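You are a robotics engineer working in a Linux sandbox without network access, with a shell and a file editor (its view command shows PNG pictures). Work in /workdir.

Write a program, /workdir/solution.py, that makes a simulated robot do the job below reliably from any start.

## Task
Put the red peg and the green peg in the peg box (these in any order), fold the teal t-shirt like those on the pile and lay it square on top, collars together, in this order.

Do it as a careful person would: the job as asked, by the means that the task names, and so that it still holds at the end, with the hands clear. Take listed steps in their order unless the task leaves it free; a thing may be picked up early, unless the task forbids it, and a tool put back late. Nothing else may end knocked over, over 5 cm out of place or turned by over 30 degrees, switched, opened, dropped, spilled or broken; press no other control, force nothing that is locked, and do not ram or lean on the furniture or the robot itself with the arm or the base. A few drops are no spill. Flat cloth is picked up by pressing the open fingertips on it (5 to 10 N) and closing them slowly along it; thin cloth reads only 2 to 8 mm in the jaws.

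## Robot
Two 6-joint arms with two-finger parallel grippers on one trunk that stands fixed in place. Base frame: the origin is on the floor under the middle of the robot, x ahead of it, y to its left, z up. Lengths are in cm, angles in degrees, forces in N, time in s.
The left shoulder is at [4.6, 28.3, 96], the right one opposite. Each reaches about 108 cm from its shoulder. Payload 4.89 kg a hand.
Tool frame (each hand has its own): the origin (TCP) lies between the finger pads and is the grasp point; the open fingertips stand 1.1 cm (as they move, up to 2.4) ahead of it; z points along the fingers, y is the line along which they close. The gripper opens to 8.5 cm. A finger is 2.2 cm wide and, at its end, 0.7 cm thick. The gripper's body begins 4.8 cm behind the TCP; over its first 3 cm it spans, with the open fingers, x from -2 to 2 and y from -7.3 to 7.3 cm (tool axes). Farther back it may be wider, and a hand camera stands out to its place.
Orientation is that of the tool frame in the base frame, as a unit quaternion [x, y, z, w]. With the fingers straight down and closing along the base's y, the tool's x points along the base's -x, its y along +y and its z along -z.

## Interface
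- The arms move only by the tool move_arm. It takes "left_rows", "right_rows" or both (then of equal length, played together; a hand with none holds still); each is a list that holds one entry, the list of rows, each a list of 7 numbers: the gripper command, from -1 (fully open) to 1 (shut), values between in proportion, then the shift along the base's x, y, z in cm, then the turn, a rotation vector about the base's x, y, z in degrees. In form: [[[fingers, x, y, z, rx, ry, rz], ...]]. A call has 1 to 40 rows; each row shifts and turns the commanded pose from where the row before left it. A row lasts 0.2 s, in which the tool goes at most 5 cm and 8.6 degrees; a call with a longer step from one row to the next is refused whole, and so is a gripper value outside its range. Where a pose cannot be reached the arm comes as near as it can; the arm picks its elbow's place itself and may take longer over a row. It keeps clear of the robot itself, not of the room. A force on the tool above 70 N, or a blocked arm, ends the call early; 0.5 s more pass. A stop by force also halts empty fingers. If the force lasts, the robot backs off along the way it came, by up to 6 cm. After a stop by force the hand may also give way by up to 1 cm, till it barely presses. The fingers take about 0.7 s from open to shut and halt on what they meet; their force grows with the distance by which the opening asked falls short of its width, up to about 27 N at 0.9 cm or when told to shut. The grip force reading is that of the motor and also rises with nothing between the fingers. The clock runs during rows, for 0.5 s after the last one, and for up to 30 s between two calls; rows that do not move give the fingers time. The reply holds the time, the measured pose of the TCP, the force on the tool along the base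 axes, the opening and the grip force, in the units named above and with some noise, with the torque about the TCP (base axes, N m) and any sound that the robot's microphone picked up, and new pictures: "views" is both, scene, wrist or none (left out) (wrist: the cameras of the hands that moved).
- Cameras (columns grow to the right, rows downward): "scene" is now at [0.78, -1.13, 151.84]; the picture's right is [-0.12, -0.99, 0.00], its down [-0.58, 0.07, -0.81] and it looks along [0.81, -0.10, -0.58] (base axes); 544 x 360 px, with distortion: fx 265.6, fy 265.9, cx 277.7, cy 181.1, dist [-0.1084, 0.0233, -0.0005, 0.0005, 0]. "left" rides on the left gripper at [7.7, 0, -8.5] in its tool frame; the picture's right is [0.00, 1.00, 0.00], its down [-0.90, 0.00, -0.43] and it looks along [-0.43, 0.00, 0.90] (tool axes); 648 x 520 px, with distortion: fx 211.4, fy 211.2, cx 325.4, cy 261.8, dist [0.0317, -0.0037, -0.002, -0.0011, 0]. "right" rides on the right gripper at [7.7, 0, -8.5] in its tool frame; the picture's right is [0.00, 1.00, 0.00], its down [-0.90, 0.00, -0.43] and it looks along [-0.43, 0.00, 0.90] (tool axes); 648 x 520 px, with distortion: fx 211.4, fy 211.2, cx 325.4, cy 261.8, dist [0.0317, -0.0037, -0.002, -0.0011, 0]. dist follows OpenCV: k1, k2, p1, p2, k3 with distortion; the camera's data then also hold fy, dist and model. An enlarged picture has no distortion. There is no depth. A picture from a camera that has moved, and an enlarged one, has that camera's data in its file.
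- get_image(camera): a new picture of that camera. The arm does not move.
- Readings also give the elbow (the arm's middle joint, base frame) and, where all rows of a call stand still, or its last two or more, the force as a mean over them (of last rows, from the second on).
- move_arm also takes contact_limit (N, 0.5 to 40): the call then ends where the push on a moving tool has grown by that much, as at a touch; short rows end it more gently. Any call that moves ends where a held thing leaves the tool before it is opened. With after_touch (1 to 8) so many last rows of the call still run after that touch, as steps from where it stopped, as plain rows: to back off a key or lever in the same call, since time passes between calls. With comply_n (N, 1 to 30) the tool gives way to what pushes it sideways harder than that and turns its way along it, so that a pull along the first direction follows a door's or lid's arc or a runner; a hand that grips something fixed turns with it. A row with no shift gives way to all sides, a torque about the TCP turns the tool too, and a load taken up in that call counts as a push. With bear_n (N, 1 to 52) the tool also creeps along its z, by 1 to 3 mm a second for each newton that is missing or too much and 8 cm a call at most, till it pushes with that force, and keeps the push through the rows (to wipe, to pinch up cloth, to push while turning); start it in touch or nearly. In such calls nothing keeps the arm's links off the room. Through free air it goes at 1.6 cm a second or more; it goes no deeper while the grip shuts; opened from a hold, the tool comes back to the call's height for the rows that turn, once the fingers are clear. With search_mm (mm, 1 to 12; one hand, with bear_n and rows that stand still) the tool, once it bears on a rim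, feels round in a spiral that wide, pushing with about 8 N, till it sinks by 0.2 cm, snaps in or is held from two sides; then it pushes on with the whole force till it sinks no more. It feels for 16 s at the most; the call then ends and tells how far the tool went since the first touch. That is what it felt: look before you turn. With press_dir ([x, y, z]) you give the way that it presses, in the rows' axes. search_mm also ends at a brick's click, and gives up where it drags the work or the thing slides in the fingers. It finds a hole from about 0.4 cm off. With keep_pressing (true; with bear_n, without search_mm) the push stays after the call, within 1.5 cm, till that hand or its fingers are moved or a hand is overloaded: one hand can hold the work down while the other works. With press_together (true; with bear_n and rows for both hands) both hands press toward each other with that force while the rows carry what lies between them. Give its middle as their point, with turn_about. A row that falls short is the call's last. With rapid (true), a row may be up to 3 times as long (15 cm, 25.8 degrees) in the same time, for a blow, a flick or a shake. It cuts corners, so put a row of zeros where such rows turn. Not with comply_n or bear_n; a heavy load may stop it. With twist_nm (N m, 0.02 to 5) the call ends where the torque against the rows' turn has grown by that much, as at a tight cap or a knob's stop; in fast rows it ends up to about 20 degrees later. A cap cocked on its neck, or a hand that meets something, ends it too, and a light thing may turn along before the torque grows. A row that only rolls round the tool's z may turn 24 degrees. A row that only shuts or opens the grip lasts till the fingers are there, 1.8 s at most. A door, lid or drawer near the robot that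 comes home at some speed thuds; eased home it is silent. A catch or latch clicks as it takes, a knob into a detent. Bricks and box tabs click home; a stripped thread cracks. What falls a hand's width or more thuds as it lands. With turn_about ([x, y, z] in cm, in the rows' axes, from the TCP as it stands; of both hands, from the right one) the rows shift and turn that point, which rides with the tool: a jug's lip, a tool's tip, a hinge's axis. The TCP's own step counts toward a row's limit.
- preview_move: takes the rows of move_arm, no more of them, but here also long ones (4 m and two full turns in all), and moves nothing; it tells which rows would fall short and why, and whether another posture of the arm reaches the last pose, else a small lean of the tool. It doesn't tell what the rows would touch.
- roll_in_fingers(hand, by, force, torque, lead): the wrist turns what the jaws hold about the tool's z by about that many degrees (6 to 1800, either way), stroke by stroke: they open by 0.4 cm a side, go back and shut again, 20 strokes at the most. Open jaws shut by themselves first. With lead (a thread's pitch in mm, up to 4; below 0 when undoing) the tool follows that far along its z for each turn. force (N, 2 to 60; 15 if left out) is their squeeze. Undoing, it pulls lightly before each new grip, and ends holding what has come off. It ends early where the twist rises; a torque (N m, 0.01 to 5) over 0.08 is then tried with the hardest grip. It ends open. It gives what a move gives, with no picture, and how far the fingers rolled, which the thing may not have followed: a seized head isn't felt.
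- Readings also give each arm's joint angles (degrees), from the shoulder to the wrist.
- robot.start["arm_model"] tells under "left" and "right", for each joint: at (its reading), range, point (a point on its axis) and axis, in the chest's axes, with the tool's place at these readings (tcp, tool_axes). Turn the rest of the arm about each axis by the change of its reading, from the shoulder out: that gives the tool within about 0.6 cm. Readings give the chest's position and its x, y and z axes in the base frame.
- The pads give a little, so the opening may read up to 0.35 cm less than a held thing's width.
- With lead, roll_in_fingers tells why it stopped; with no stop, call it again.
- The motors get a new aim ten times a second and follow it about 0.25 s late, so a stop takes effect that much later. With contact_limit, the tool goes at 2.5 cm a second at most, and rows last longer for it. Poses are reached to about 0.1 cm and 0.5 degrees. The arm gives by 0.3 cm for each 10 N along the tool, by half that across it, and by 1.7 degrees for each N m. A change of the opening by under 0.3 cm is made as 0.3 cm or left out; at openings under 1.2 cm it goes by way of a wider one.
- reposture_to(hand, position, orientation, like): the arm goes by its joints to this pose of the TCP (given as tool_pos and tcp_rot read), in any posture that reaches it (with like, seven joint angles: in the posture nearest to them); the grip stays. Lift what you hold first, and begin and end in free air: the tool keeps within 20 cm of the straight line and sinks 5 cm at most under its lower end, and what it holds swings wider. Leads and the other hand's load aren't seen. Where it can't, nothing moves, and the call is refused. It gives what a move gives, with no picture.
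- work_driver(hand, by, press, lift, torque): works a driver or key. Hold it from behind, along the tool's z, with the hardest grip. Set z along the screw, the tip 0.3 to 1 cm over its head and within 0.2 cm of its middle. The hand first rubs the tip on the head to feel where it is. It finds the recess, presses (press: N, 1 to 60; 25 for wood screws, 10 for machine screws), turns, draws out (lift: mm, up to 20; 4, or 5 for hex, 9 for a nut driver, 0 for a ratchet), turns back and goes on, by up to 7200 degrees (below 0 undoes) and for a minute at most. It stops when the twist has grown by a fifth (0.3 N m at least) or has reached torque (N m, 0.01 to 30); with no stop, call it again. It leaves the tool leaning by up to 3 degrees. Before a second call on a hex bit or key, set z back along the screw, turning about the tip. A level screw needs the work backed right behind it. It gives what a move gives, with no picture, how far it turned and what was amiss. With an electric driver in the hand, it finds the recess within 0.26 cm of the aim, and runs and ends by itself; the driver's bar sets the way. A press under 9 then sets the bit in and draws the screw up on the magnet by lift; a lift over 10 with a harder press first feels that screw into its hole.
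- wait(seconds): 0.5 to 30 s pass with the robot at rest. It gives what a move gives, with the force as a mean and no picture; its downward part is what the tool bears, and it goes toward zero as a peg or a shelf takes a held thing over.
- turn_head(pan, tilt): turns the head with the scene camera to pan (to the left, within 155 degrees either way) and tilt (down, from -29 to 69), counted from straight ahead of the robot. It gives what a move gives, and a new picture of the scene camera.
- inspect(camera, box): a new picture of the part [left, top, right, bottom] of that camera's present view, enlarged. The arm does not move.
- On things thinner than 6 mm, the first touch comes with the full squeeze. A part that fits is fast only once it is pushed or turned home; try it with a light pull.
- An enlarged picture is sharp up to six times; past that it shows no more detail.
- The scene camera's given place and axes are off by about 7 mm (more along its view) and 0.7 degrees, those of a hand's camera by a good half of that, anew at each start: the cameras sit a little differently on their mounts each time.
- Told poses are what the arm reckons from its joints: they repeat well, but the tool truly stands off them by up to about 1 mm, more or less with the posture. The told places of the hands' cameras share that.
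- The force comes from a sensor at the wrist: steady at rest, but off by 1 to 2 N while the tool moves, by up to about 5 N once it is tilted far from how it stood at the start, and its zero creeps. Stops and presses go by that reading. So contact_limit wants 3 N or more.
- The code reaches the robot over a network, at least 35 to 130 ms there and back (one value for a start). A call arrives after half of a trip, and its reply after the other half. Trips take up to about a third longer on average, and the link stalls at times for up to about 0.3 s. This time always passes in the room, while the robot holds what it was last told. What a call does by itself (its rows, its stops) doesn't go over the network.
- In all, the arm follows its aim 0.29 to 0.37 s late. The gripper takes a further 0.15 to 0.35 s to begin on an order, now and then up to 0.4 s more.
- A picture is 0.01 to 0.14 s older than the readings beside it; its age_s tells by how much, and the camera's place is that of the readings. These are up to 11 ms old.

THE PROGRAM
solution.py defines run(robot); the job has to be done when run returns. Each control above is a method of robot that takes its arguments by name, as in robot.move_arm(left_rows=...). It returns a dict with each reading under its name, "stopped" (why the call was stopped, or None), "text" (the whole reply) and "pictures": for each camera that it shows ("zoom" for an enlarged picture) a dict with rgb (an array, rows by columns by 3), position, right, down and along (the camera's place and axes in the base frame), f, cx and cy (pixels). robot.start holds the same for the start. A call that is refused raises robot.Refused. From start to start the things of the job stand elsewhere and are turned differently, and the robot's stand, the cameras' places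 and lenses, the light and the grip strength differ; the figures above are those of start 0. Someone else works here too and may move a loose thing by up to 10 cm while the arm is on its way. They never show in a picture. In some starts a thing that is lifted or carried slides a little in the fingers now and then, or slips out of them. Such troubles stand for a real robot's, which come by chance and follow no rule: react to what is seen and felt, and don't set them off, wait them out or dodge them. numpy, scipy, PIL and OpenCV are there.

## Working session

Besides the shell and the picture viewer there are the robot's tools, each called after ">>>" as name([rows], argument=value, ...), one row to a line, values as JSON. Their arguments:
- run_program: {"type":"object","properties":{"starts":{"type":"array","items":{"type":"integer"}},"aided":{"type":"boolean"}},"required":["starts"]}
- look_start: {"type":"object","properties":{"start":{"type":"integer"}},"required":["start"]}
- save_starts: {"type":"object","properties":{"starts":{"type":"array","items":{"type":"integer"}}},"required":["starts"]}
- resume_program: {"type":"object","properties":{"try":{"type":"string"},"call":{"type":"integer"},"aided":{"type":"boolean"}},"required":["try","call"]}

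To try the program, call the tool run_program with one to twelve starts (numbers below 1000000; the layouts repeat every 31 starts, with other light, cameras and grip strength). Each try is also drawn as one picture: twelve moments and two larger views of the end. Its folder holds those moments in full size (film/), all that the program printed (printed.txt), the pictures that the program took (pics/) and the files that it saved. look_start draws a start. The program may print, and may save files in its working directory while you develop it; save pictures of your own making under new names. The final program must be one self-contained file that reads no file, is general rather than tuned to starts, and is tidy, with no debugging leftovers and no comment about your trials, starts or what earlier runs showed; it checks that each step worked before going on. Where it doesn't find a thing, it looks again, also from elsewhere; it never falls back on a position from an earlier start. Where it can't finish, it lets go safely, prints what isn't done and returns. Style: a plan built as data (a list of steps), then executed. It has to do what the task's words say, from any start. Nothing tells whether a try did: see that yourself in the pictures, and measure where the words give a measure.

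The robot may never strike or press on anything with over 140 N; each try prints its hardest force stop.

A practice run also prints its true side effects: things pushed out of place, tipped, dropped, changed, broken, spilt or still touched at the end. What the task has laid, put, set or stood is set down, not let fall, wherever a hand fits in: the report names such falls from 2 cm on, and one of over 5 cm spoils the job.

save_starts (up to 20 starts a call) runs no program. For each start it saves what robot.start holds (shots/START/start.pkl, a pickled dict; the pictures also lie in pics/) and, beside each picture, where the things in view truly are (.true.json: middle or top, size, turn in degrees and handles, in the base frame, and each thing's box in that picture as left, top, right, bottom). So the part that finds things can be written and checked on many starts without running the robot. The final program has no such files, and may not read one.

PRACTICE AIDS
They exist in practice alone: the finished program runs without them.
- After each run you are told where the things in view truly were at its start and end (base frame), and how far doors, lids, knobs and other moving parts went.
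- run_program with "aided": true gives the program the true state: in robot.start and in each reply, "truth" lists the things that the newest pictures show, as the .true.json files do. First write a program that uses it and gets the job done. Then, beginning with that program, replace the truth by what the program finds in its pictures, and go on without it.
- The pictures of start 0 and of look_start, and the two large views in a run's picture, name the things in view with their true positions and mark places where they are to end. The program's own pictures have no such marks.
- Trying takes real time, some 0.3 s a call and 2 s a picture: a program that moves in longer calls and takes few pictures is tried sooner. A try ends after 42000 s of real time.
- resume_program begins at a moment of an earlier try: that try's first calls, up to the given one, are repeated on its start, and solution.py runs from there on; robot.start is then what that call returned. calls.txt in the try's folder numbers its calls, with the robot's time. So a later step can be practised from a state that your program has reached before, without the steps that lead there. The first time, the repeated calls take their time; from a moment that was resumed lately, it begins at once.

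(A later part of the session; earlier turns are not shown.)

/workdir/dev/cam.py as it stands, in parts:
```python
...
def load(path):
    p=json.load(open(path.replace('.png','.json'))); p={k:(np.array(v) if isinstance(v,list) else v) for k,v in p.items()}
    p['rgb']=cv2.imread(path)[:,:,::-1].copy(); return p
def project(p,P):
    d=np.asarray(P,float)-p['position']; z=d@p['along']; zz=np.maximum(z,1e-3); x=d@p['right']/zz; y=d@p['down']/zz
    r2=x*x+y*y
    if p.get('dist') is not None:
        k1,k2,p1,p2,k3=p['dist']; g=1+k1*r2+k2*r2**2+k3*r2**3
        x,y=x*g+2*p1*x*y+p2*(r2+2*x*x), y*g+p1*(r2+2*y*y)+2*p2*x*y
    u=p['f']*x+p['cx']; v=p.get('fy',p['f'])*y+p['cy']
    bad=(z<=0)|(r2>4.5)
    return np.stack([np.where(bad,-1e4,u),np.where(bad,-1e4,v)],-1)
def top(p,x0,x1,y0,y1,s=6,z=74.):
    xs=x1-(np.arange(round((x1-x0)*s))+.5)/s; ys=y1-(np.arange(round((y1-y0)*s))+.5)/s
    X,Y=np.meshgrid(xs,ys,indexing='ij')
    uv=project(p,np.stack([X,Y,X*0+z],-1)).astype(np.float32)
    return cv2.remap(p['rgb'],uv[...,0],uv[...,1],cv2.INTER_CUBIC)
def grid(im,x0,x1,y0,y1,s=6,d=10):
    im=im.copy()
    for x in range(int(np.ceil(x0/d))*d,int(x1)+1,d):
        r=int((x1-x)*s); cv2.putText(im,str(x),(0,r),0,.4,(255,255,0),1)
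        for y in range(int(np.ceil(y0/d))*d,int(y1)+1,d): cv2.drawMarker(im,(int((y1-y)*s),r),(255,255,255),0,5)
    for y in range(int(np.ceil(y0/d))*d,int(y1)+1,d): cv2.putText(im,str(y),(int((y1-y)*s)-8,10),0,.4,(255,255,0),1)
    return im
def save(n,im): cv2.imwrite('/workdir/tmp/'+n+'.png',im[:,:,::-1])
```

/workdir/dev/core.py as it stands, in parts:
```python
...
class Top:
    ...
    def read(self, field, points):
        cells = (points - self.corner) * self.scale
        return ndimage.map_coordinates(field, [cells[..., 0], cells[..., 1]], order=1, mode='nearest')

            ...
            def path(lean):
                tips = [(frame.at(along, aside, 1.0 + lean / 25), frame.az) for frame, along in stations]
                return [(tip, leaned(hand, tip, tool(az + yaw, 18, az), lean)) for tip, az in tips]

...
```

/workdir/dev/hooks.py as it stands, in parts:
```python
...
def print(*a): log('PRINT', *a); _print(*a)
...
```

View /workdir/tmp/a.png

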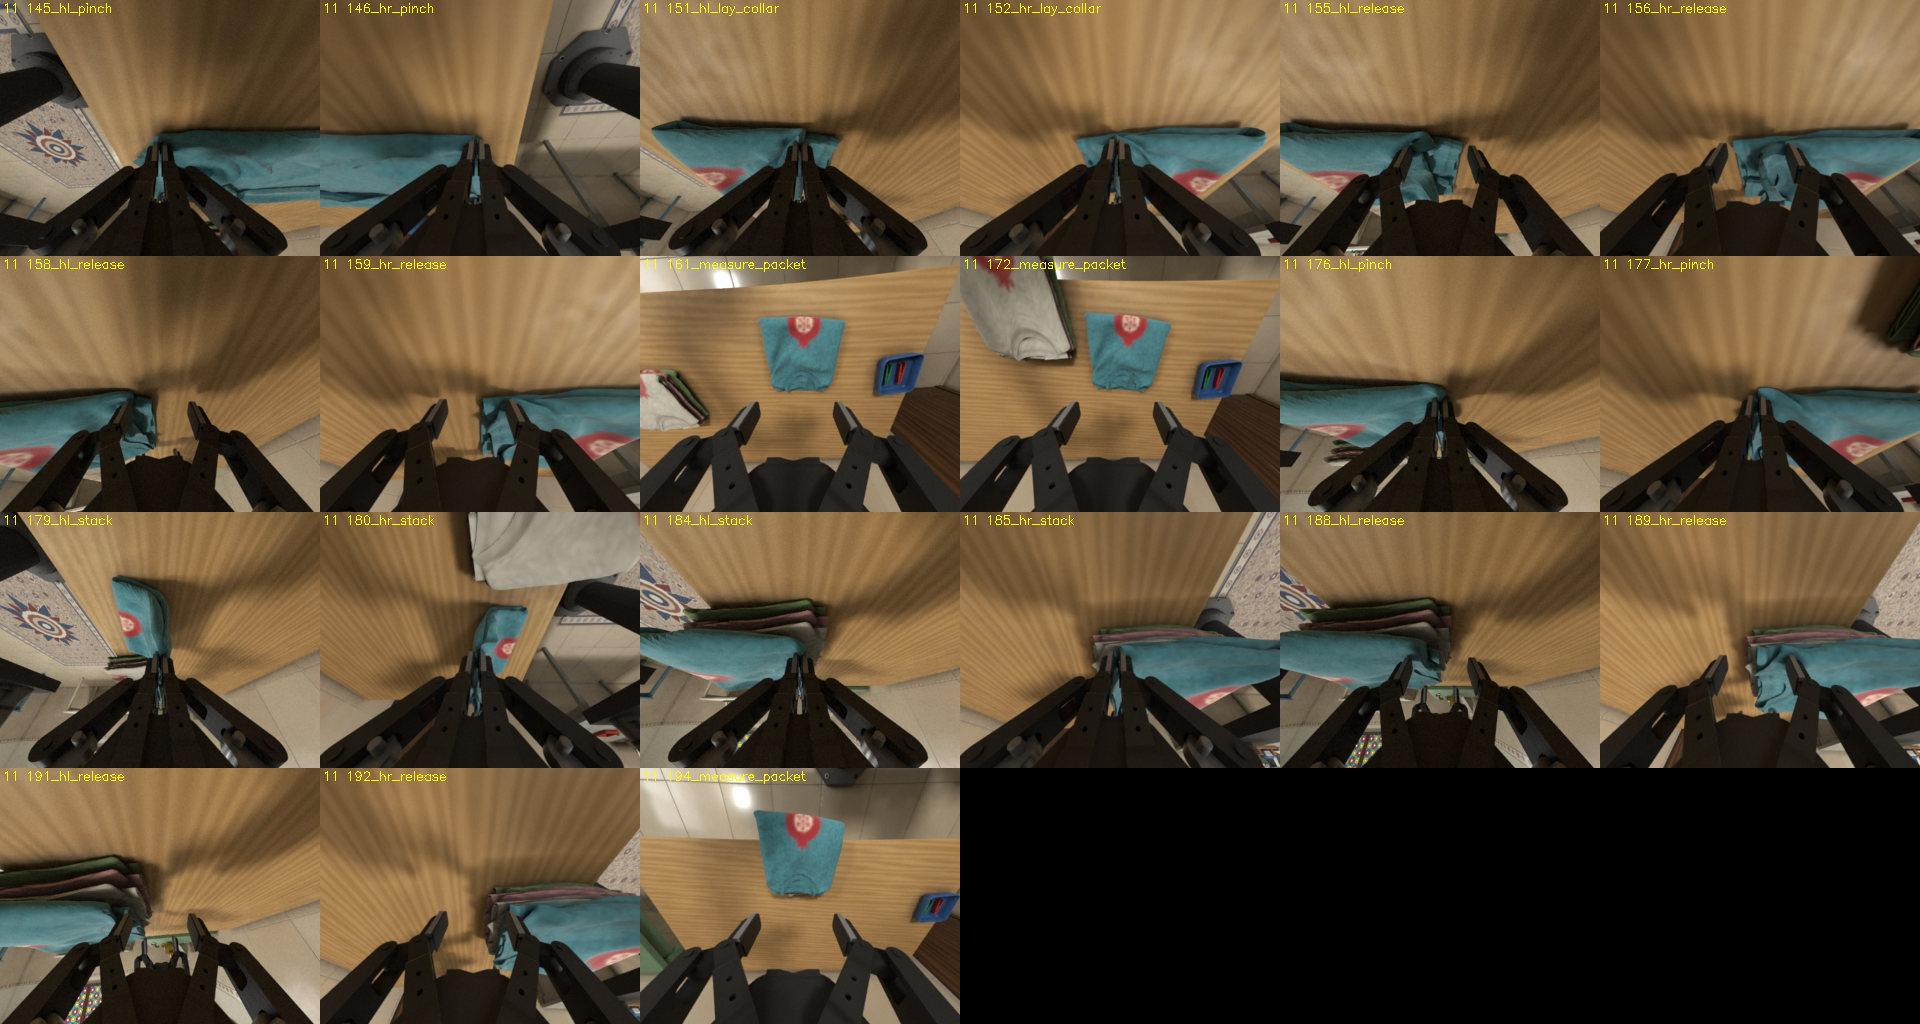

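View /workdir/runs/015_start11/film.png

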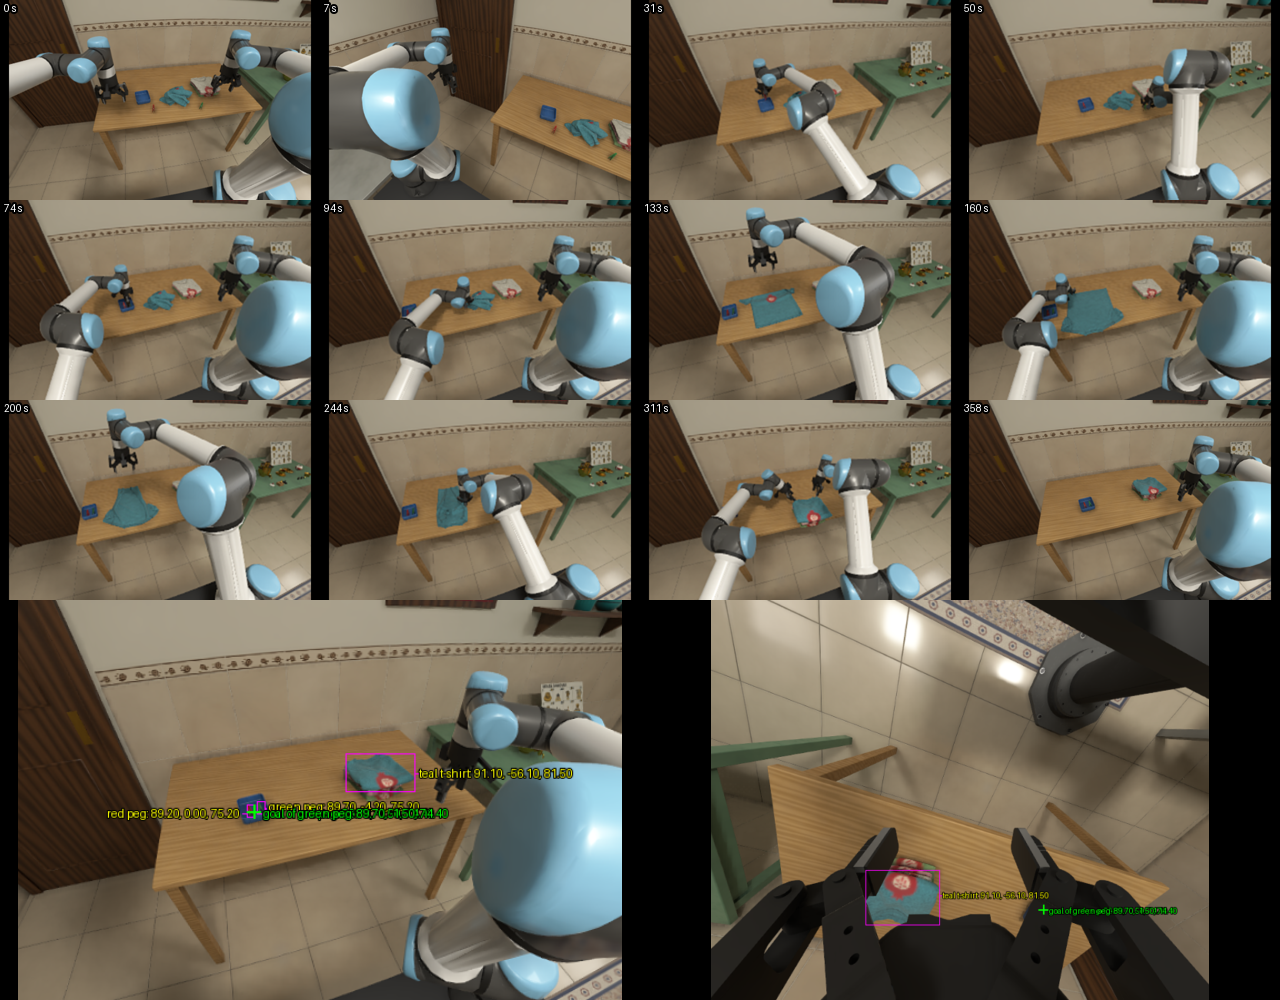

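```bash
cd /workdir/dev; python3 -c "
import pickle
for f in ('161_measure_packet','172_measure_packet','194_measure_packet','204_track_pile'):
    p=pickle.load(open('../runs/015_start11/%s.pkl'%f,'rb'))
    print(f)
    for t in p['truth']:
        if 'shirt' in t['name']: print('  ',t)
"; rm -f ../tmp/a.png; python3 - <<'E'
import sys; sys.path.insert(0,'.')
from cam import *
tiles=[]
for f,z,c in (('172_measure_packet',75.5,(82,-5)),('194_measure_packet',81.5,(70,-31)),('196_track_pile',81.5,(70,-31)),('204_track_pile',81.5,(93,-56))):
    p=pickle.load(open('../runs/015_start11/%s.pkl'%f,'rb'))
    b=(c[0]-18,c[0]+18,c[1]-18,c[1]+18)
    im=top(p,*b,s=13,z=z).copy(); im=np.clip(im*1.3,0,255).astype(np.uint8)
    im=grid(im,*b,s=13,d=5)
    tiles.append(im)
save('a',np.hstack(tiles))
E
```

```text
161_measure_packet
   {'name': 'teal t-shirt', 'centre': [81.3, -4.0, 75.3], 'corners': [[93.2, -14.7, 74.9], [94.5, 3.9, 75.0], [72.6, 8.3, 76.3], [70.4, -15.1, 75.7]], 'top_z': 77.6, 'own_corners': [[93.0, -4.3, 75.6], [92.4, -7.9, 75.7], [81.3, -5.6, 75.4], [82.1, -3.6, 74.9]], 'lies_open': 0.29, 'neck': [92.2, -4.6, 75.5]}
172_measure_packet
   {'name': 'teal t-shirt', 'centre': [81.3, -4.0, 75.3], 'corners': [[93.2, -14.7, 74.9], [94.5, 3.9, 75.0], [72.6, 8.3, 76.3], [70.4, -15.1, 75.7]], 'top_z': 77.6, 'own_corners': [[93.0, -4.3, 75.6], [92.4, -7.9, 75.7], [81.3, -5.6, 75.4], [82.1, -3.6, 74.9]], 'lies_open': 0.29, 'neck': [92.2, -4.6, 75.5]}
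   {'name': 'folded t-shirt', 'centre': [70.5, -30.3, 79.2], 'size': [21.5, 24.4, 2.1], 'yaw': -88.0, 'tilt': 0, 'foot_top_z': [78.1, 80.2]}
   {'name': 'folded t-shirt', 'centre': [71.8, -30.2, 77.1], 'size': [21.5, 24.4, 2.1], 'yaw': -86.0, 'tilt': 0, 'foot_top_z': [75.9, 78.3]}
   {'name': 'folded t-shirt', 'centre': [71.1, -30.0, 75.0], 'size': [21.5, 24.4, 2.1], 'yaw': -89.0, 'tilt': 0, 'foot_top_z': [73.8, 76.2]}
194_measure_packet
   {'name': 'teal t-shirt', 'centre': [68.0, -30.8, 81.5], 'corners': [[80.1, -41.4, 80.9], [80.7, -22.3, 81.5], [59.5, -18.7, 80.9], [57.3, -42.2, 82.2]], 'top_z': 83.7, 'own_corners': [[80.1, -29.7, 81.3], [79.9, -34.2, 81.3], [66.6, -31.8, 82.4], [65.7, -29.3, 80.8]], 'lies_open': 0.29, 'neck': [79.4, -31.4, 81.1]}
   {'name': 'folded t-shirt', 'centre': [70.5, -30.3, 79.2], 'size': [21.5, 24.4, 2.1], 'yaw': -88.0, 'tilt': 0, 'foot_top_z': [78.1, 80.2]}
   {'name': 'folded t-shirt', 'centre': [71.8, -30.2, 77.1], 'size': [21.5, 24.4, 2.1], 'yaw': -86.0, 'tilt': 0, 'foot_top_z': [75.9, 78.3]}
   {'name': 'folded t-shirt', 'centre': [71.1, -30.0, 75.0], 'size': [21.5, 24.4, 2.1], 'yaw': -89.0, 'tilt': 0, 'foot_top_z': [73.8, 76.2]}
204_track_pile
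   {'name': 'teal t-shirt', 'centre': [91.1, -56.1, 81.5], 'corners': [[81.4, -68.4, 82.0], [104.1, -65.6, 80.8], [102.9, -46.4, 81.6], [82.2, -44.9, 81.2]], 'top_z': 83.6, 'own_corners': [[103.0, -53.9, 81.3], [103.2, -58.4, 81.3], [89.8, -57.2, 82.3], [88.6, -54.8, 80.8]], 'lies_open': 0.29, 'neck': [102.5, -55.6, 81.0]}
   {'name': 'folded t-shirt', 'centre': [93.5, -55.4, 79.2], 'size': [21.5, 24.4, 2.1], 'yaw': -83.0, 'tilt': 0, 'foot_top_z': [78.1, 80.2]}
   {'name': 'folded t-shirt', 'centre': [94.7, -54.8, 77.1], 'size': [21.5, 24.4, 2.1], 'yaw': -81.0, 'tilt': 0, 'foot_top_z': [75.9, 78.3]}
   {'name': 'folded t-shirt', 'centre': [93.4, -54.5, 75.0], 'size': [21.5, 24.4, 2.1], 'yaw': -83.0, 'tilt': 0, 'foot_top_z': [73.8, 76.2]}
```

View /workdir/tmp/a.png

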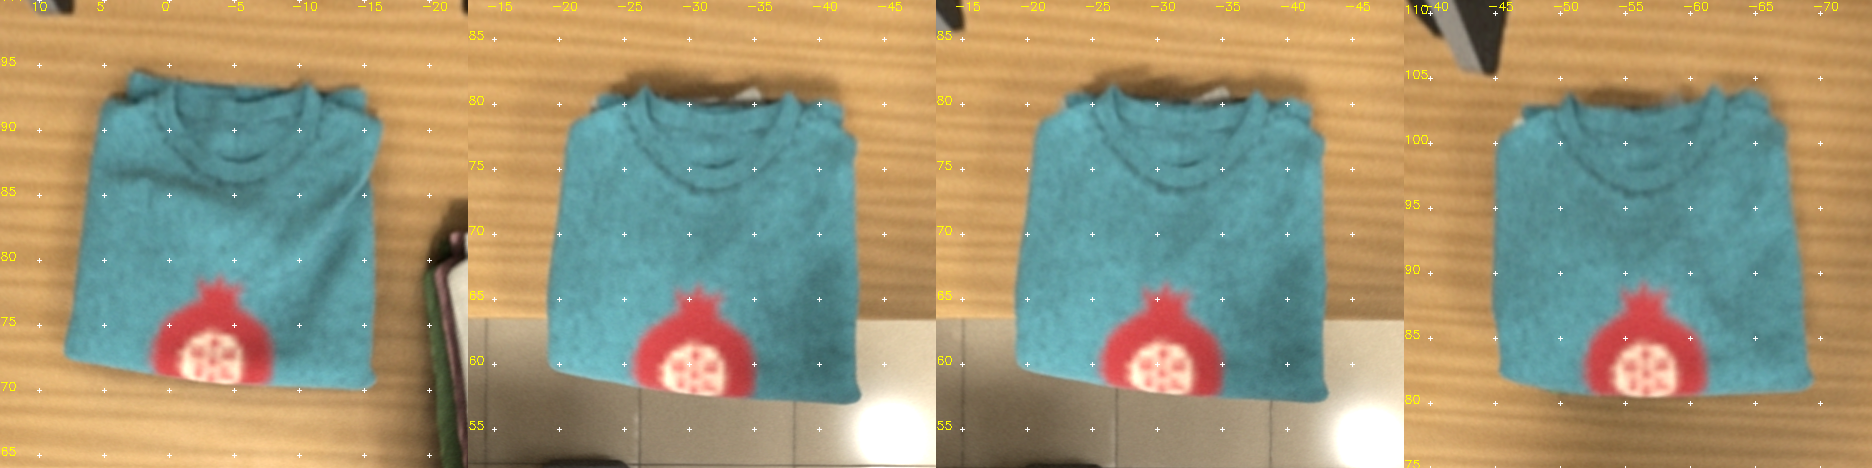

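```bash
cd /workdir/dev; rm -f ../tmp/a.png; python3 tv2.py 015 3,4,11 'fit_shirt' '0,1,2,3,-1' -6 56 -30 30 6; for s in 3 4; do grep -v ZOOM ../runs/015_start$s/log.txt | sed -n '/STEP turn the corners/,/STEP push/p' | grep -v 'press\|PIC.*track\|PIC.*find' | cut -c1-150; done
```

```text
STEP turn the corners of its hem in call 94
   fold_in (1,44.20,17.04)
98 fold_in.pinch n5 t169.2 r2173 l[101.8,23.1,76.8] F[-0.0,-1.0,4.0] o0.56  
99 fold_hem_corners.fold_in n12 t172.3 r2237 l[101.0,9.8,77.6] F[-0.0,0.0,-0.0] o3.52  
   fold_in (-1,44.20,17.21)
104 fold_in.pinch n5 t181.3 r2345 r[99.4,-9.2,76.9] F[1.0,-1.0,4.0] o0.24  
105 fold_hem_corners.fold_in n12 t184.4 r2421 r[99.3,4.3,77.4] F[2.0,-1.0,-1.0] o3.52  
108 PIC 108_fit_shirt left t0.0 [[106.7,9.9,75.9],[105.9,4.3,75.2],[70.6,-9.3,76.0],[70.8,25.3,76.0]] [60.6,9.6,71.8] 76.9
STEP slide it fully onto the table call 108
112 slide_on n6 t196.3 r2628 l[99.8,14.1,77.0] F[-0.0,0.0,6.0] o3.25 r[98.6,0.2,76.9] F[-0.0,-1.0,6.0] o3.20  
115 PIC 115_fit_shirt left t0.0 [[112.3,9.1,75.9],[111.8,4.0,75.2],[76.8,-9.0,76.0],[77.3,24.7,76.0]] [65.6,9.5,74.2] 76.9
   fit (F([64.2,9.5],-4),0.35)
STEP turn its sleeves in call 115
   fold_in (1,15.00,18.13)
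118 fold_in.pinch n5 t210.8 r2885 l[80.3,25.7,76.8] F[1.0,-1.0,7.0] o0.59  
119 fold_sleeves.fold_in n13 t214.1 r2950 l[79.2,10.0,77.3] F[1.0,0.0,0.0] o3.55  
   fold_in (-1,15.00,20.01)
123 fold_in.pinch n5 t226.7 r3210 r[77.9,-10.5,76.8] F[1.0,0.0,6.0] o0.59  
124 fold_sleeves.fold_in n13 t229.9 r3290 r[79.2,8.8,77.2] F[1.0,-1.0,1.0] o3.55  
127 PIC 127_fit_shirt left t0.0 [[112.1,8.3,75.4],[111.8,4.0,75.3],[78.4,8.7,74.8],[76.5,10.5,76.5]] [65.8,9.5,74.2] 77.9
   fit (F([64.4,9.6],-4),0.41)
STEP fold it in half call 127
129 PIC 129_fit_shirt left t0.0 [[112.1,8.3,75.4],[111.8,4.0,75.3],[78.4,8.7,74.8],[76.5,10.5,76.5]] [65.8,9.5,74.2] 77.9
   fit (F([64.5,9.5],-4),0.42)
132 fold_half.pinch n5 t246.6 r3565 l[68.1,18.7,76.9] F[1.0,-0.0,7.0] o0.32 r[66.8,0.2,76.9] F[1.0,-0.0,4.0] o0.20  
135 fold_half n11 t249.6 r3650 l[58.6,19.5,94.2] F[0.0,-0.0,0.0] o0.27 r[57.1,0.4,94.2] F[0.0,0.0,-0.0] o0.20  
137 PIC 137_lying_cloth left t0.0 [[93.1,9.6,75.5],[92.9,5.1,75.3],[61.6,9.6,82.0],[62.1,11.1,84.1]] [56.1,10.1,92.1] 93.5
138 fold_half.lay_collar n11 t252.8 r3723 l[91.2,17.2,78.9] F[0.0,-0.0,1.0] o0.24 r[89.7,-2.1,78.9] F[0.0,0.0,1.0] o0.20  
142 lay_collar.release n5 t254.6 r3765 l[93.6,16.7,78.0] F[0.0,0.0,0.0] o7.00 r[92.1,-2.2,78.0] F[0.0,-0.0,0.0] o7.04  
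145 lay_collar.release n3 t256.1 r3797 l[97.4,16.5,77.6] F[-0.0,-0.0,-0.0] o7.00 r[96.0,-2.4,77.6] F[-1.0,-0.0,1.0] o7.07  
149 PIC 149_measure_packet left t0.0 [[93.5,9.8,75.2],[93.6,5.0,75.2],[81.1,8.0,74.5],[80.5,13.4,75.2]] [93.5,7.2,74.7] 78.2
   fit (F([82.4,7.0],2),0.78)
   packet (R([83.5,8.1],2,21.4x24.0),1.94)
PRINT (ignored) measure_packet the fold is not square
STEP bring the pile within reach call 149
   fit (F([87.1,-32.7],-22),0.58)
   track R([87.1,-32.7],-22,23.4x21.5) err [-0.0,-0.0] -0 tilt 0 z 79.2
153 slide_pile.touch n12 t265.8 r3867 r[87.1,-32.8,81.4] F[2.0,-1.0,0.0] o8.04 stopped in row 7 (right hand): the force on the tool changed by as much
   touch 80.19
154 fetch_pile.slide_pile n16 t269.7 r3901 r[73.1,-18.7,81.0] F[4.0,-2.0,5.0] o8.16  
   fit (F([72.9,-18.6],-3),0.43)
   track R([72.9,-18.6],-3,23.4x21.5) err [-0.4,0.3] -2 tilt 0 z 79.2
STEP lay the shirt on the pile call 156
158 PIC 158_measure_packet left t0.0 [[93.5,9.8,75.2],[93.6,5.0,75.2],[81.1,8.0,74.5],[80.5,13.4,75.2]] [93.5,7.2,74.7] 78.2
   fit (F([82.4,7.0],2),0.78)
   packet (R([83.6,7.9],2,21.1x23.7),2.18)
PRINT (ignored) measure_packet the fold is not square
161 stack.pinch n5 t282.6 r4120 l[93.1,17.0,77.1] F[1.0,-1.0,6.0] o0.36 r[93.6,-2.3,77.1] F[0.0,1.0,6.0] o0.20  
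164 stack n8 t285.0 r4189 l[81.8,16.9,92.2] F[1.0,-0.0,0.0] o0.36 r[82.6,-3.0,91.9] F[1.0,0.0,-1.0] o0.20  
168 PIC 168_lying_cloth left t0.0 [[85.4,12.0,88.5],[86.7,12.4,76.9],[81.5,8.1,77.0],[80.5,13.4,77.3]] [84.0,7.1,90.0] 92.7
169 stack n29 t291.7 r4355 l[81.5,-9.8,84.7] F[0.0,-0.0,1.0] o0.36 r[80.6,-29.2,84.7] F[1.0,0.0,1.0] o0.20  
173 stack.release n5 t293.6 r4403 l[84.1,-10.2,84.0] F[1.0,-0.0,0.0] o7.04 r[83.1,-29.0,84.1] F[1.0,0.0,0.0] o7.04  
176 stack.release n3 t295.0 r4431 l[87.8,-10.3,83.7] F[0.0,0.0,0.0] o7.04 r[87.1,-29.2,83.7] F[-0.0,0.0,0.0] o7.04  
180 PIC 180_measure_packet right t0.0 [[81.5,-16.7,81.1],[63.3,-4.8,74.2],[63.8,-29.4,74.8],[69.3,-11.8,83.5]] [82.6,-19.4,80.4] 85.4
   fit (F([71.8,-16.0],-17),0.87)
   packet (R([73.6,-17.7],-17,18.6x23.9),5.56)
PRINT (ignored) measure_packet the fold is not square
PRINT (ignored) check_stack the shirt is not square on the pile
STEP push the pile back call 180
STEP turn the corners of its hem in call 85
   fold_in (1,44.20,16.98)
90 fold_in.pinch n5 t151.7 r1904 l[99.7,9.6,76.8] F[0.0,-1.0,5.0] o0.24  
91 fold_hem_corners.fold_in n12 t154.9 r1964 l[99.7,-3.5,77.4] F[0.0,-0.0,-0.0] o3.56  
   fold_in (-1,44.20,16.81)
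97 fold_in.pinch n5 t165.5 r2135 r[101.8,-22.4,76.8] F[-1.0,1.0,5.0] o0.28  
98 fold_hem_corners.fold_in n12 t168.6 r2245 r[101.0,-9.3,77.5] F[-2.0,-0.0,-1.0] o3.48  
101 PIC 101_fit_shirt right t0.0 [[107.3,-1.2,76.2],[107.3,-8.4,75.4],[74.1,-26.5,76.0],[71.6,11.8,76.5]] [60.9,-7.7,74.2] 76.9
STEP slide it fully onto the table call 101
STEP turn its sleeves in call 101
   fold_in (1,15.00,21.41)
104 fold_in.pinch n5 t182.9 r2519 l[71.8,13.0,76.8] F[-1.0,0.0,5.0] o0.60  
105 fold_sleeves.fold_in n15 t186.7 r2613 l[72.6,-9.4,77.3] F[0.0,1.0,1.0] o3.52  
   fold_in (-1,15.00,20.88)
109 fold_in.pinch n5 t194.4 r2762 r[73.4,-27.6,76.8] F[0.0,1.0,4.0] o0.32  
110 fold_sleeves.fold_in n15 t198.3 r2863 r[72.5,-6.2,77.4] F[1.0,-1.0,2.0] o3.48  
113 PIC 113_fit_shirt right t0.0 [[106.7,-6.1,75.7],[106.8,-8.9,75.6],[73.1,-4.9,76.9],[72.1,-6.2,75.1]] [61.0,-4.1,74.2] 77.9
   fit (F([59.1,-4.3],-4),0.60)
STEP fold it in half call 113
115 PIC 115_fit_shirt right t0.0 [[106.7,-6.1,75.7],[106.8,-8.9,75.6],[73.1,-4.9,76.9],[72.1,-6.2,75.1]] [61.0,-4.1,74.2] 77.9
   fit (F([59.2,-4.2],-4),0.60)
119 fold_half.pinch n5 t214.9 r3102 l[62.1,4.0,76.9] F[1.0,0.0,5.0] o0.00 r[60.9,-13.0,76.8] F[2.0,1.0,6.0] o0.00  
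122 fold_half.pinch n4 t218.6 r3209 l[62.0,4.0,76.8] F[-1.0,1.0,6.0] o3.44 r[60.8,-13.0,76.7] F[0.0,1.0,4.0] o3.48  
PRINT fold it in half: a hand caught no cloth
125 let_go n3 t221.3 r3286 l[62.0,3.9,76.6] F[-1.0,1.0,6.0] o4.56 r[60.9,-13.0,76.5] F[0.0,1.0,6.0] o4.52  
STEP fold it in half call 126
128 PIC 128_fit_shirt right t0.0 [[106.0,-6.1,75.7],[106.1,-8.9,75.6],[72.2,-5.1,77.0],[71.2,-6.4,75.1]] [60.2,-4.3,74.2] 78.0
   fit (F([58.5,-4.6],-3),0.62)
132 fold_half.pinch n5 t233.1 r3463 l[62.0,3.8,76.9] F[1.0,1.0,7.0] o0.20 r[61.3,-13.4,76.9] F[2.0,2.0,6.0] o0.20  
135 fold_half n11 t236.3 r3559 l[53.0,4.6,94.2] F[1.0,-0.0,0.0] o0.20 r[52.3,-13.2,94.2] F[0.0,2.0,0.0] o0.20  
137 PIC 137_lying_cloth left t0.0 [[87.1,-4.9,75.7],[87.3,-7.8,75.6],[58.3,-4.4,83.9],[55.8,-5.5,83.5]] [51.0,-3.6,92.3] 93.8
138 fold_half.lay_collar n12 t239.6 r3659 l[86.3,3.1,78.9] F[-1.0,0.0,1.0] o0.20 r[85.5,-14.8,78.9] F[-0.0,2.0,1.0] o0.20  
142 lay_collar.release n5 t241.7 r3712 l[88.8,2.8,78.0] F[-1.0,0.0,0.0] o7.04 r[88.1,-14.7,78.0] F[0.0,1.0,1.0] o7.00  
145 lay_collar.release n3 t243.7 r3752 l[92.7,2.6,77.6] F[-0.0,1.0,1.0] o7.04 r[92.0,-14.9,77.6] F[0.0,1.0,0.0] o7.00  
149 PIC 149_measure_packet right t0.0 [[87.3,-4.9,75.4],[87.6,-8.1,75.2],[75.7,-10.4,75.8],[76.7,-3.6,74.5]] [88.8,-6.5,75.6] 77.8
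   fit (F([76.7,-5.3],-12),0.72)
   packet (R([78.1,-5.6],-12,21.2x21.5),3.02)
PRINT (ignored) measure_packet the fold is not square
STEP bring the pile within reach call 149
   see pile R([78.4,-43.5],0,23.2x21.2) err [-0.3,0.2] -3 tilt 0 z 79.2
   fit (F([78.2,-43.7],2),0.62)
   track R([78.2,-43.7],2,23.2x21.2) err [-0.5,0.0] -1 tilt 0 z 79.2
155 slide_pile.touch n12 t254.3 r3799 r[78.3,-43.7,81.4] F[1.0,0.0,0.0] o8.04 stopped in row 8 (right hand): the force on the tool changed by as much 
   touch 80.11
156 fetch_pile.slide_pile n13 t257.6 r3827 r[67.0,-32.8,81.0] F[3.0,-2.0,5.0] o8.08  
   fit (F([67.0,-33.5],-0),0.40)
   track R([67.0,-33.5],-0,23.2x21.2) err [-0.8,-0.2] -2 tilt 0 z 79.2
STEP lay the shirt on the pile call 158
160 PIC 160_measure_packet right t0.0 [[87.3,-4.9,75.4],[87.6,-8.1,75.2],[75.7,-10.4,75.8],[76.7,-3.6,74.5]] [88.8,-6.5,75.6] 77.8
   fit (F([76.7,-5.3],-12),0.72)
   packet (R([78.1,-5.6],-12,21.2x21.7),3.05)
PRINT (ignored) measure_packet the fold is not square
163 stack.pinch n5 t267.7 r4001 l[89.3,1.2,77.3] F[-3.0,0.0,9.0] o0.40 r[85.9,-14.3,77.2] F[-1.0,2.0,8.0] o0.44  
166 stack n7 t270.1 r4082 l[78.0,4.0,91.5] F[-0.0,-0.0,0.0] o0.36 r[74.7,-12.3,91.6] F[2.0,2.0,-0.0] o0.40  
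170 PIC 170_lying_cloth left t0.0 [[82.3,-8.0,80.4],[78.5,-8.3,88.3],[74.2,-10.1,78.5],[76.6,-3.5,76.6]] [77.3,-3.5,90.5] 93.4
171 stack n30 t277.2 r4294 l[74.6,-23.8,84.4] F[-1.0,-0.0,1.0] o0.36 r[74.6,-40.7,84.7] F[-1.0,2.0,1.0] o0.40  
175 stack.release n5 t279.9 r4363 l[77.2,-24.3,84.0] F[-1.0,1.0,0.0] o7.00 r[77.2,-40.6,84.0] F[-0.0,1.0,1.0] o7.00  
178 stack.release n3 t281.5 r4400 l[81.0,-24.2,83.4] F[-0.0,0.0,0.0] o7.00 r[81.2,-40.6,83.7] F[1.0,1.0,0.0] o7.00  
182 PIC 182_measure_packet right t0.0 [[63.0,-28.2,80.8],[74.9,-35.4,80.3],[64.8,-38.8,82.8],[60.8,-16.1,74.1]] [77.8,-31.9,80.4] 84.3
   fit (F([65.6,-33.7],15),0.76)
   packet (R([65.8,-32.2],15,22.6x24.2),3.03)
PRINT (ignored) measure_packet the fold is not square
PRINT (ignored) check_stack the shirt is not square on the pile
STEP push the pile back call 182
```

View /workdir/tmp/a.png

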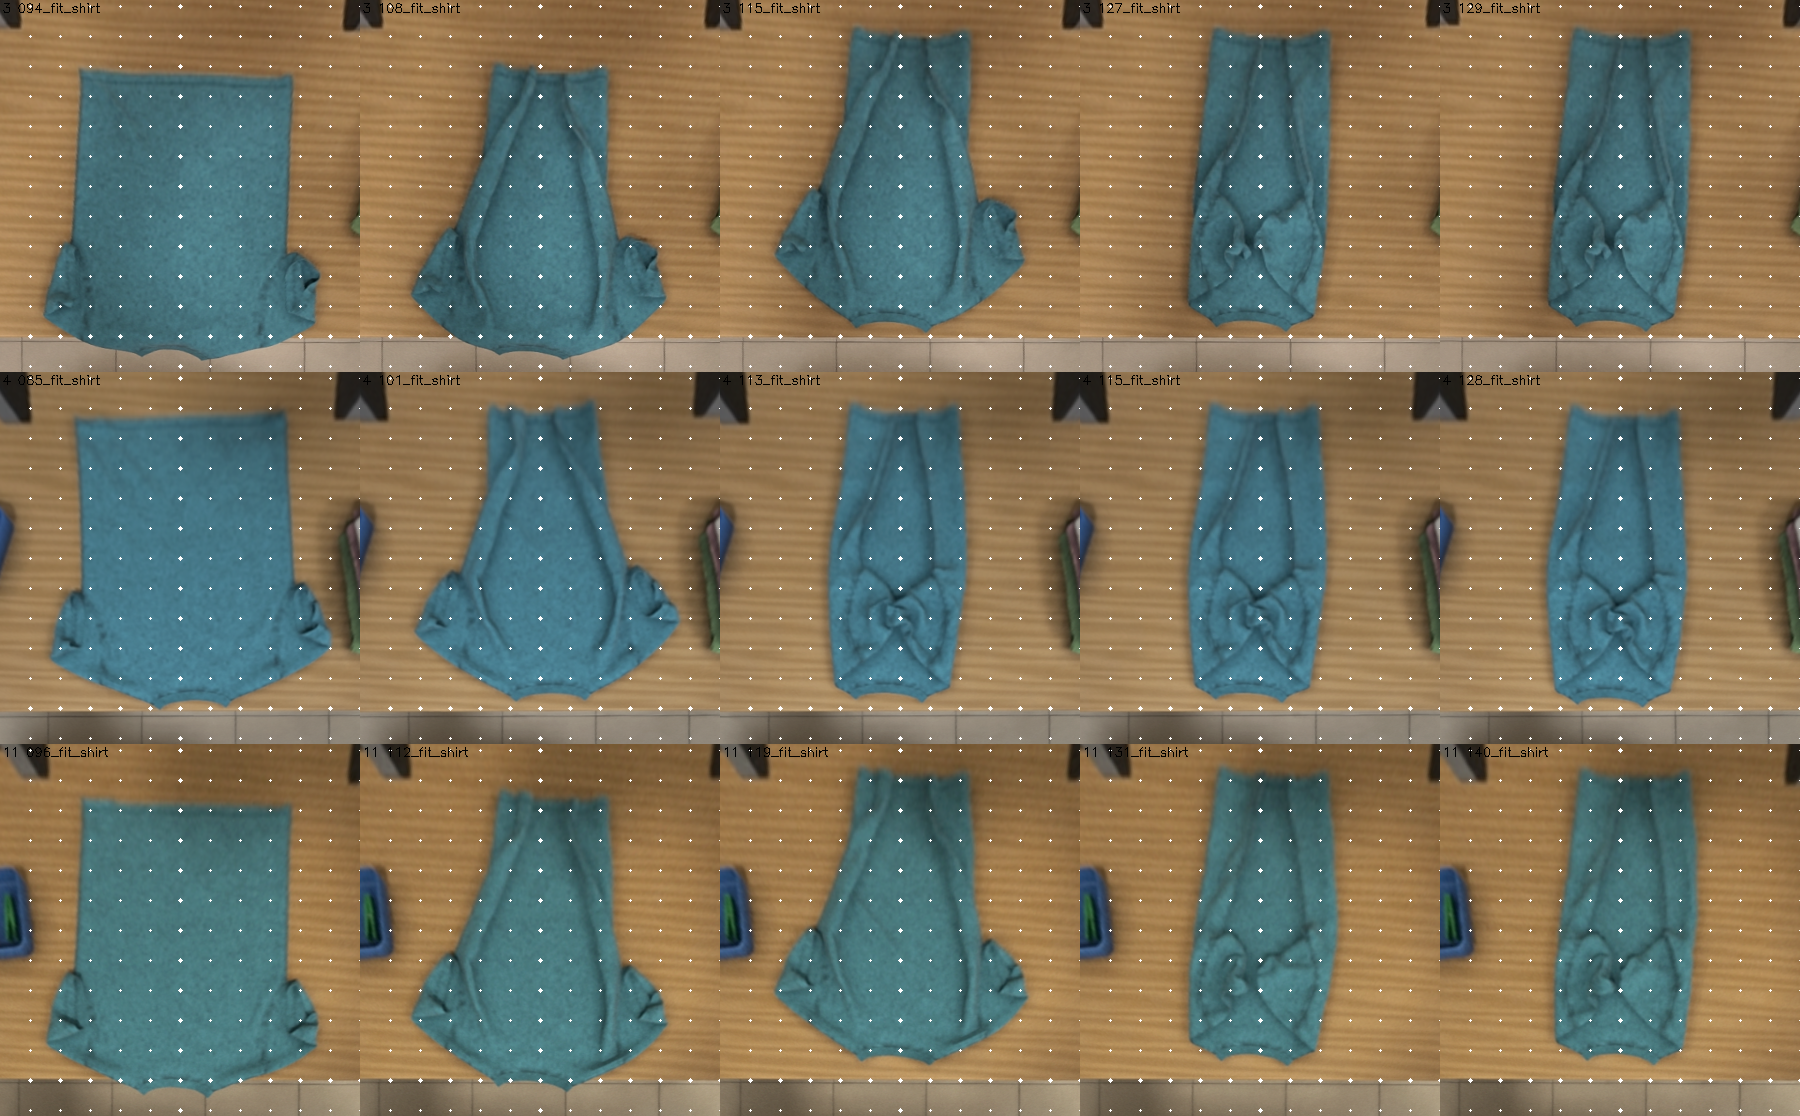

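```bash
cd /workdir/dev; rm -f ../tmp/a.png; python3 - <<'E'
from cam import *
import glob
rows=[]
for s,fs,c in ((3,('158_measure_packet','162_hl_pinch','163_hr_pinch','165_hl_stack','166_hr_stack'),(83,8)),(4,('160_measure_packet','164_hl_pinch','165_hr_pinch','167_hl_stack','168_hr_stack'),(77,-6)),(11,('172_measure_packet','176_hl_pinch','177_hr_pinch','179_hl_stack','180_hr_stack'),(82,-5))):
    t=[]
    for f in fs:
        p=pickle.load(open(f'../runs/015_start{s}/{f}.pkl','rb'))
        if 'measure' in f:
            b=(c[0]-16,c[0]+16,c[1]-16,c[1]+16); im=grid(np.clip(top(p,*b,s=11,z=75.3)*1.3,0,255).astype(np.uint8),*b,s=11,d=5)
        else: im=cv2.resize(np.clip(p['rgb'][120:420,174:474]*1.4,0,255).astype(np.uint8),(352,352),interpolation=cv2.INTER_CUBIC)
        t.append(im)
    rows.append(np.hstack(t))
save('a',np.vstack(rows))
E
```

```text
(no output)
```

View /workdir/tmp/a.png

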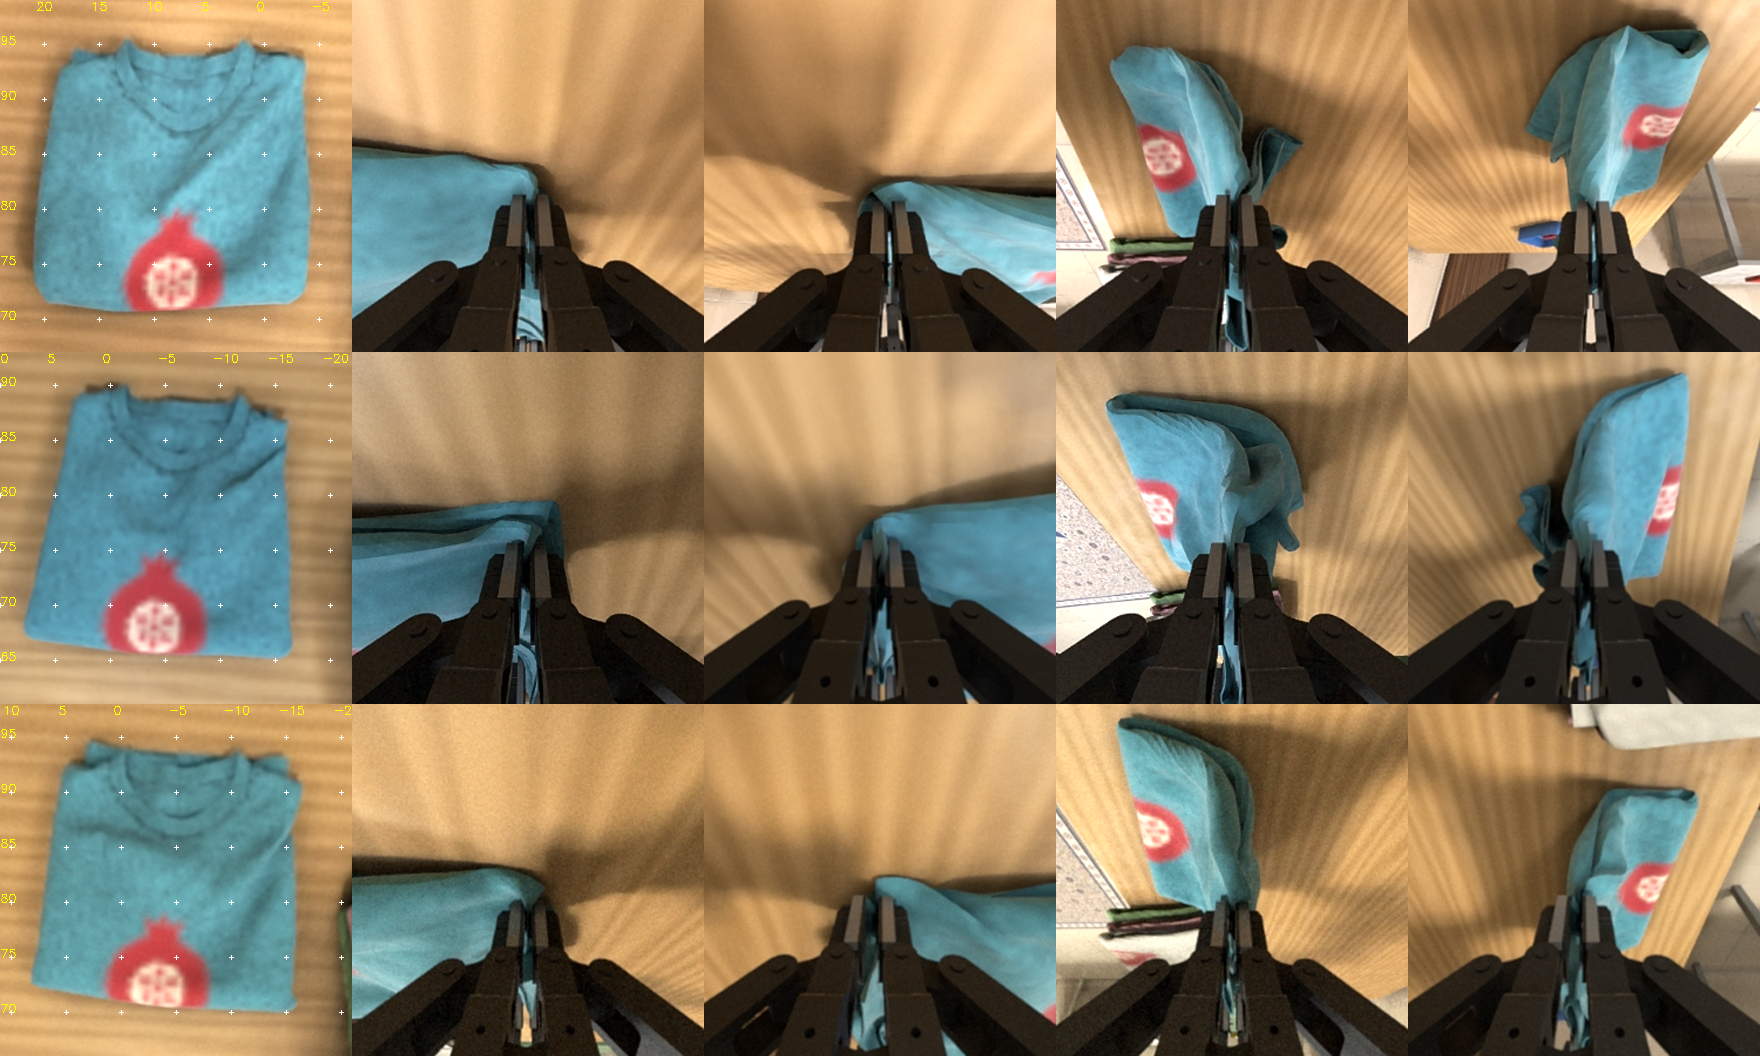

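```bash
cd /workdir/dev; rm -f ../tmp/a.png; python3 - <<'E'
from cam import *
import glob
tiles=[]
def toolframe(p):
    r,d,a=(np.array(p[k]) for k in ('right','down','along'))
    M=np.array([r,d,a]).T@np.array([[0,1,0],[-.9,0,-.43],[-.43,0,.9]])
    u,_,vt=np.linalg.svd(M); M=u@vt
    return M, np.array(p['position'])-M@[7.7,0,-8.5]
for s in (0,2,3,4,5,11):
    fs=sorted(glob.glob(f'../runs/015_start{s}/*_find.pkl'))
    log=open(f'../runs/015_start{s}/log.txt').read()
    got={}
    for f in fs:
        n=f.split('/')[-1][:-4]
        h=[l.split()[3] for l in log.split('\n') if ' PIC '+n in l][0]
        got.setdefault(h,f)
    for h in ('left','right'):
        if h not in got: tiles.append(np.zeros((300,900,3),np.uint8)); continue
        p=pickle.load(open(got[h],'rb')); M,o=toolframe(p)
        im=cv2.resize(np.clip(p['rgb'][260:360,174:474]*1.5,0,255).astype(np.uint8),None,fx=3,fy=3,interpolation=cv2.INTER_CUBIC)
        for sy in (1,-1):
            P=np.array([[x,sy*y,z] for x in (1.1,-1.1) for y in (4.25,4.95) for z in (1.1,-1.9)])
            for u,v in project(p,P@M.T+o): cv2.circle(im,(int((u-174+.5)*3),int((v-260+.5)*3)),2,(0,255,0),-1)
        cv2.putText(im,f'{s} {h} f{p["f"]:.0f}',(2,14),0,.5,(255,255,0),1); tiles.append(im)
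save('a',np.vstack([np.hstack(tiles[i:i+2]) for i in range(0,12,2)])[::1])
print({k:v for k,v in p.items() if k not in('rgb','truth')})
E
```

```text
{'position': array([ 75.94,  -6.4 , 105.67]), 'right': array([-0.4576,  0.8892, -0.0021]), 'down': array([0.8024, 0.4139, 0.4299]), 'along': array([ 0.3831,  0.1951, -0.9028]), 'f': 211.4, 'cx': 325.4, 'cy': 261.8, 'fy': 211.2, 'dist': array([ 0.0317, -0.0037, -0.002 , -0.0011,  0.    ]), 'model': 'radial', 'age_s': 0.026}
```

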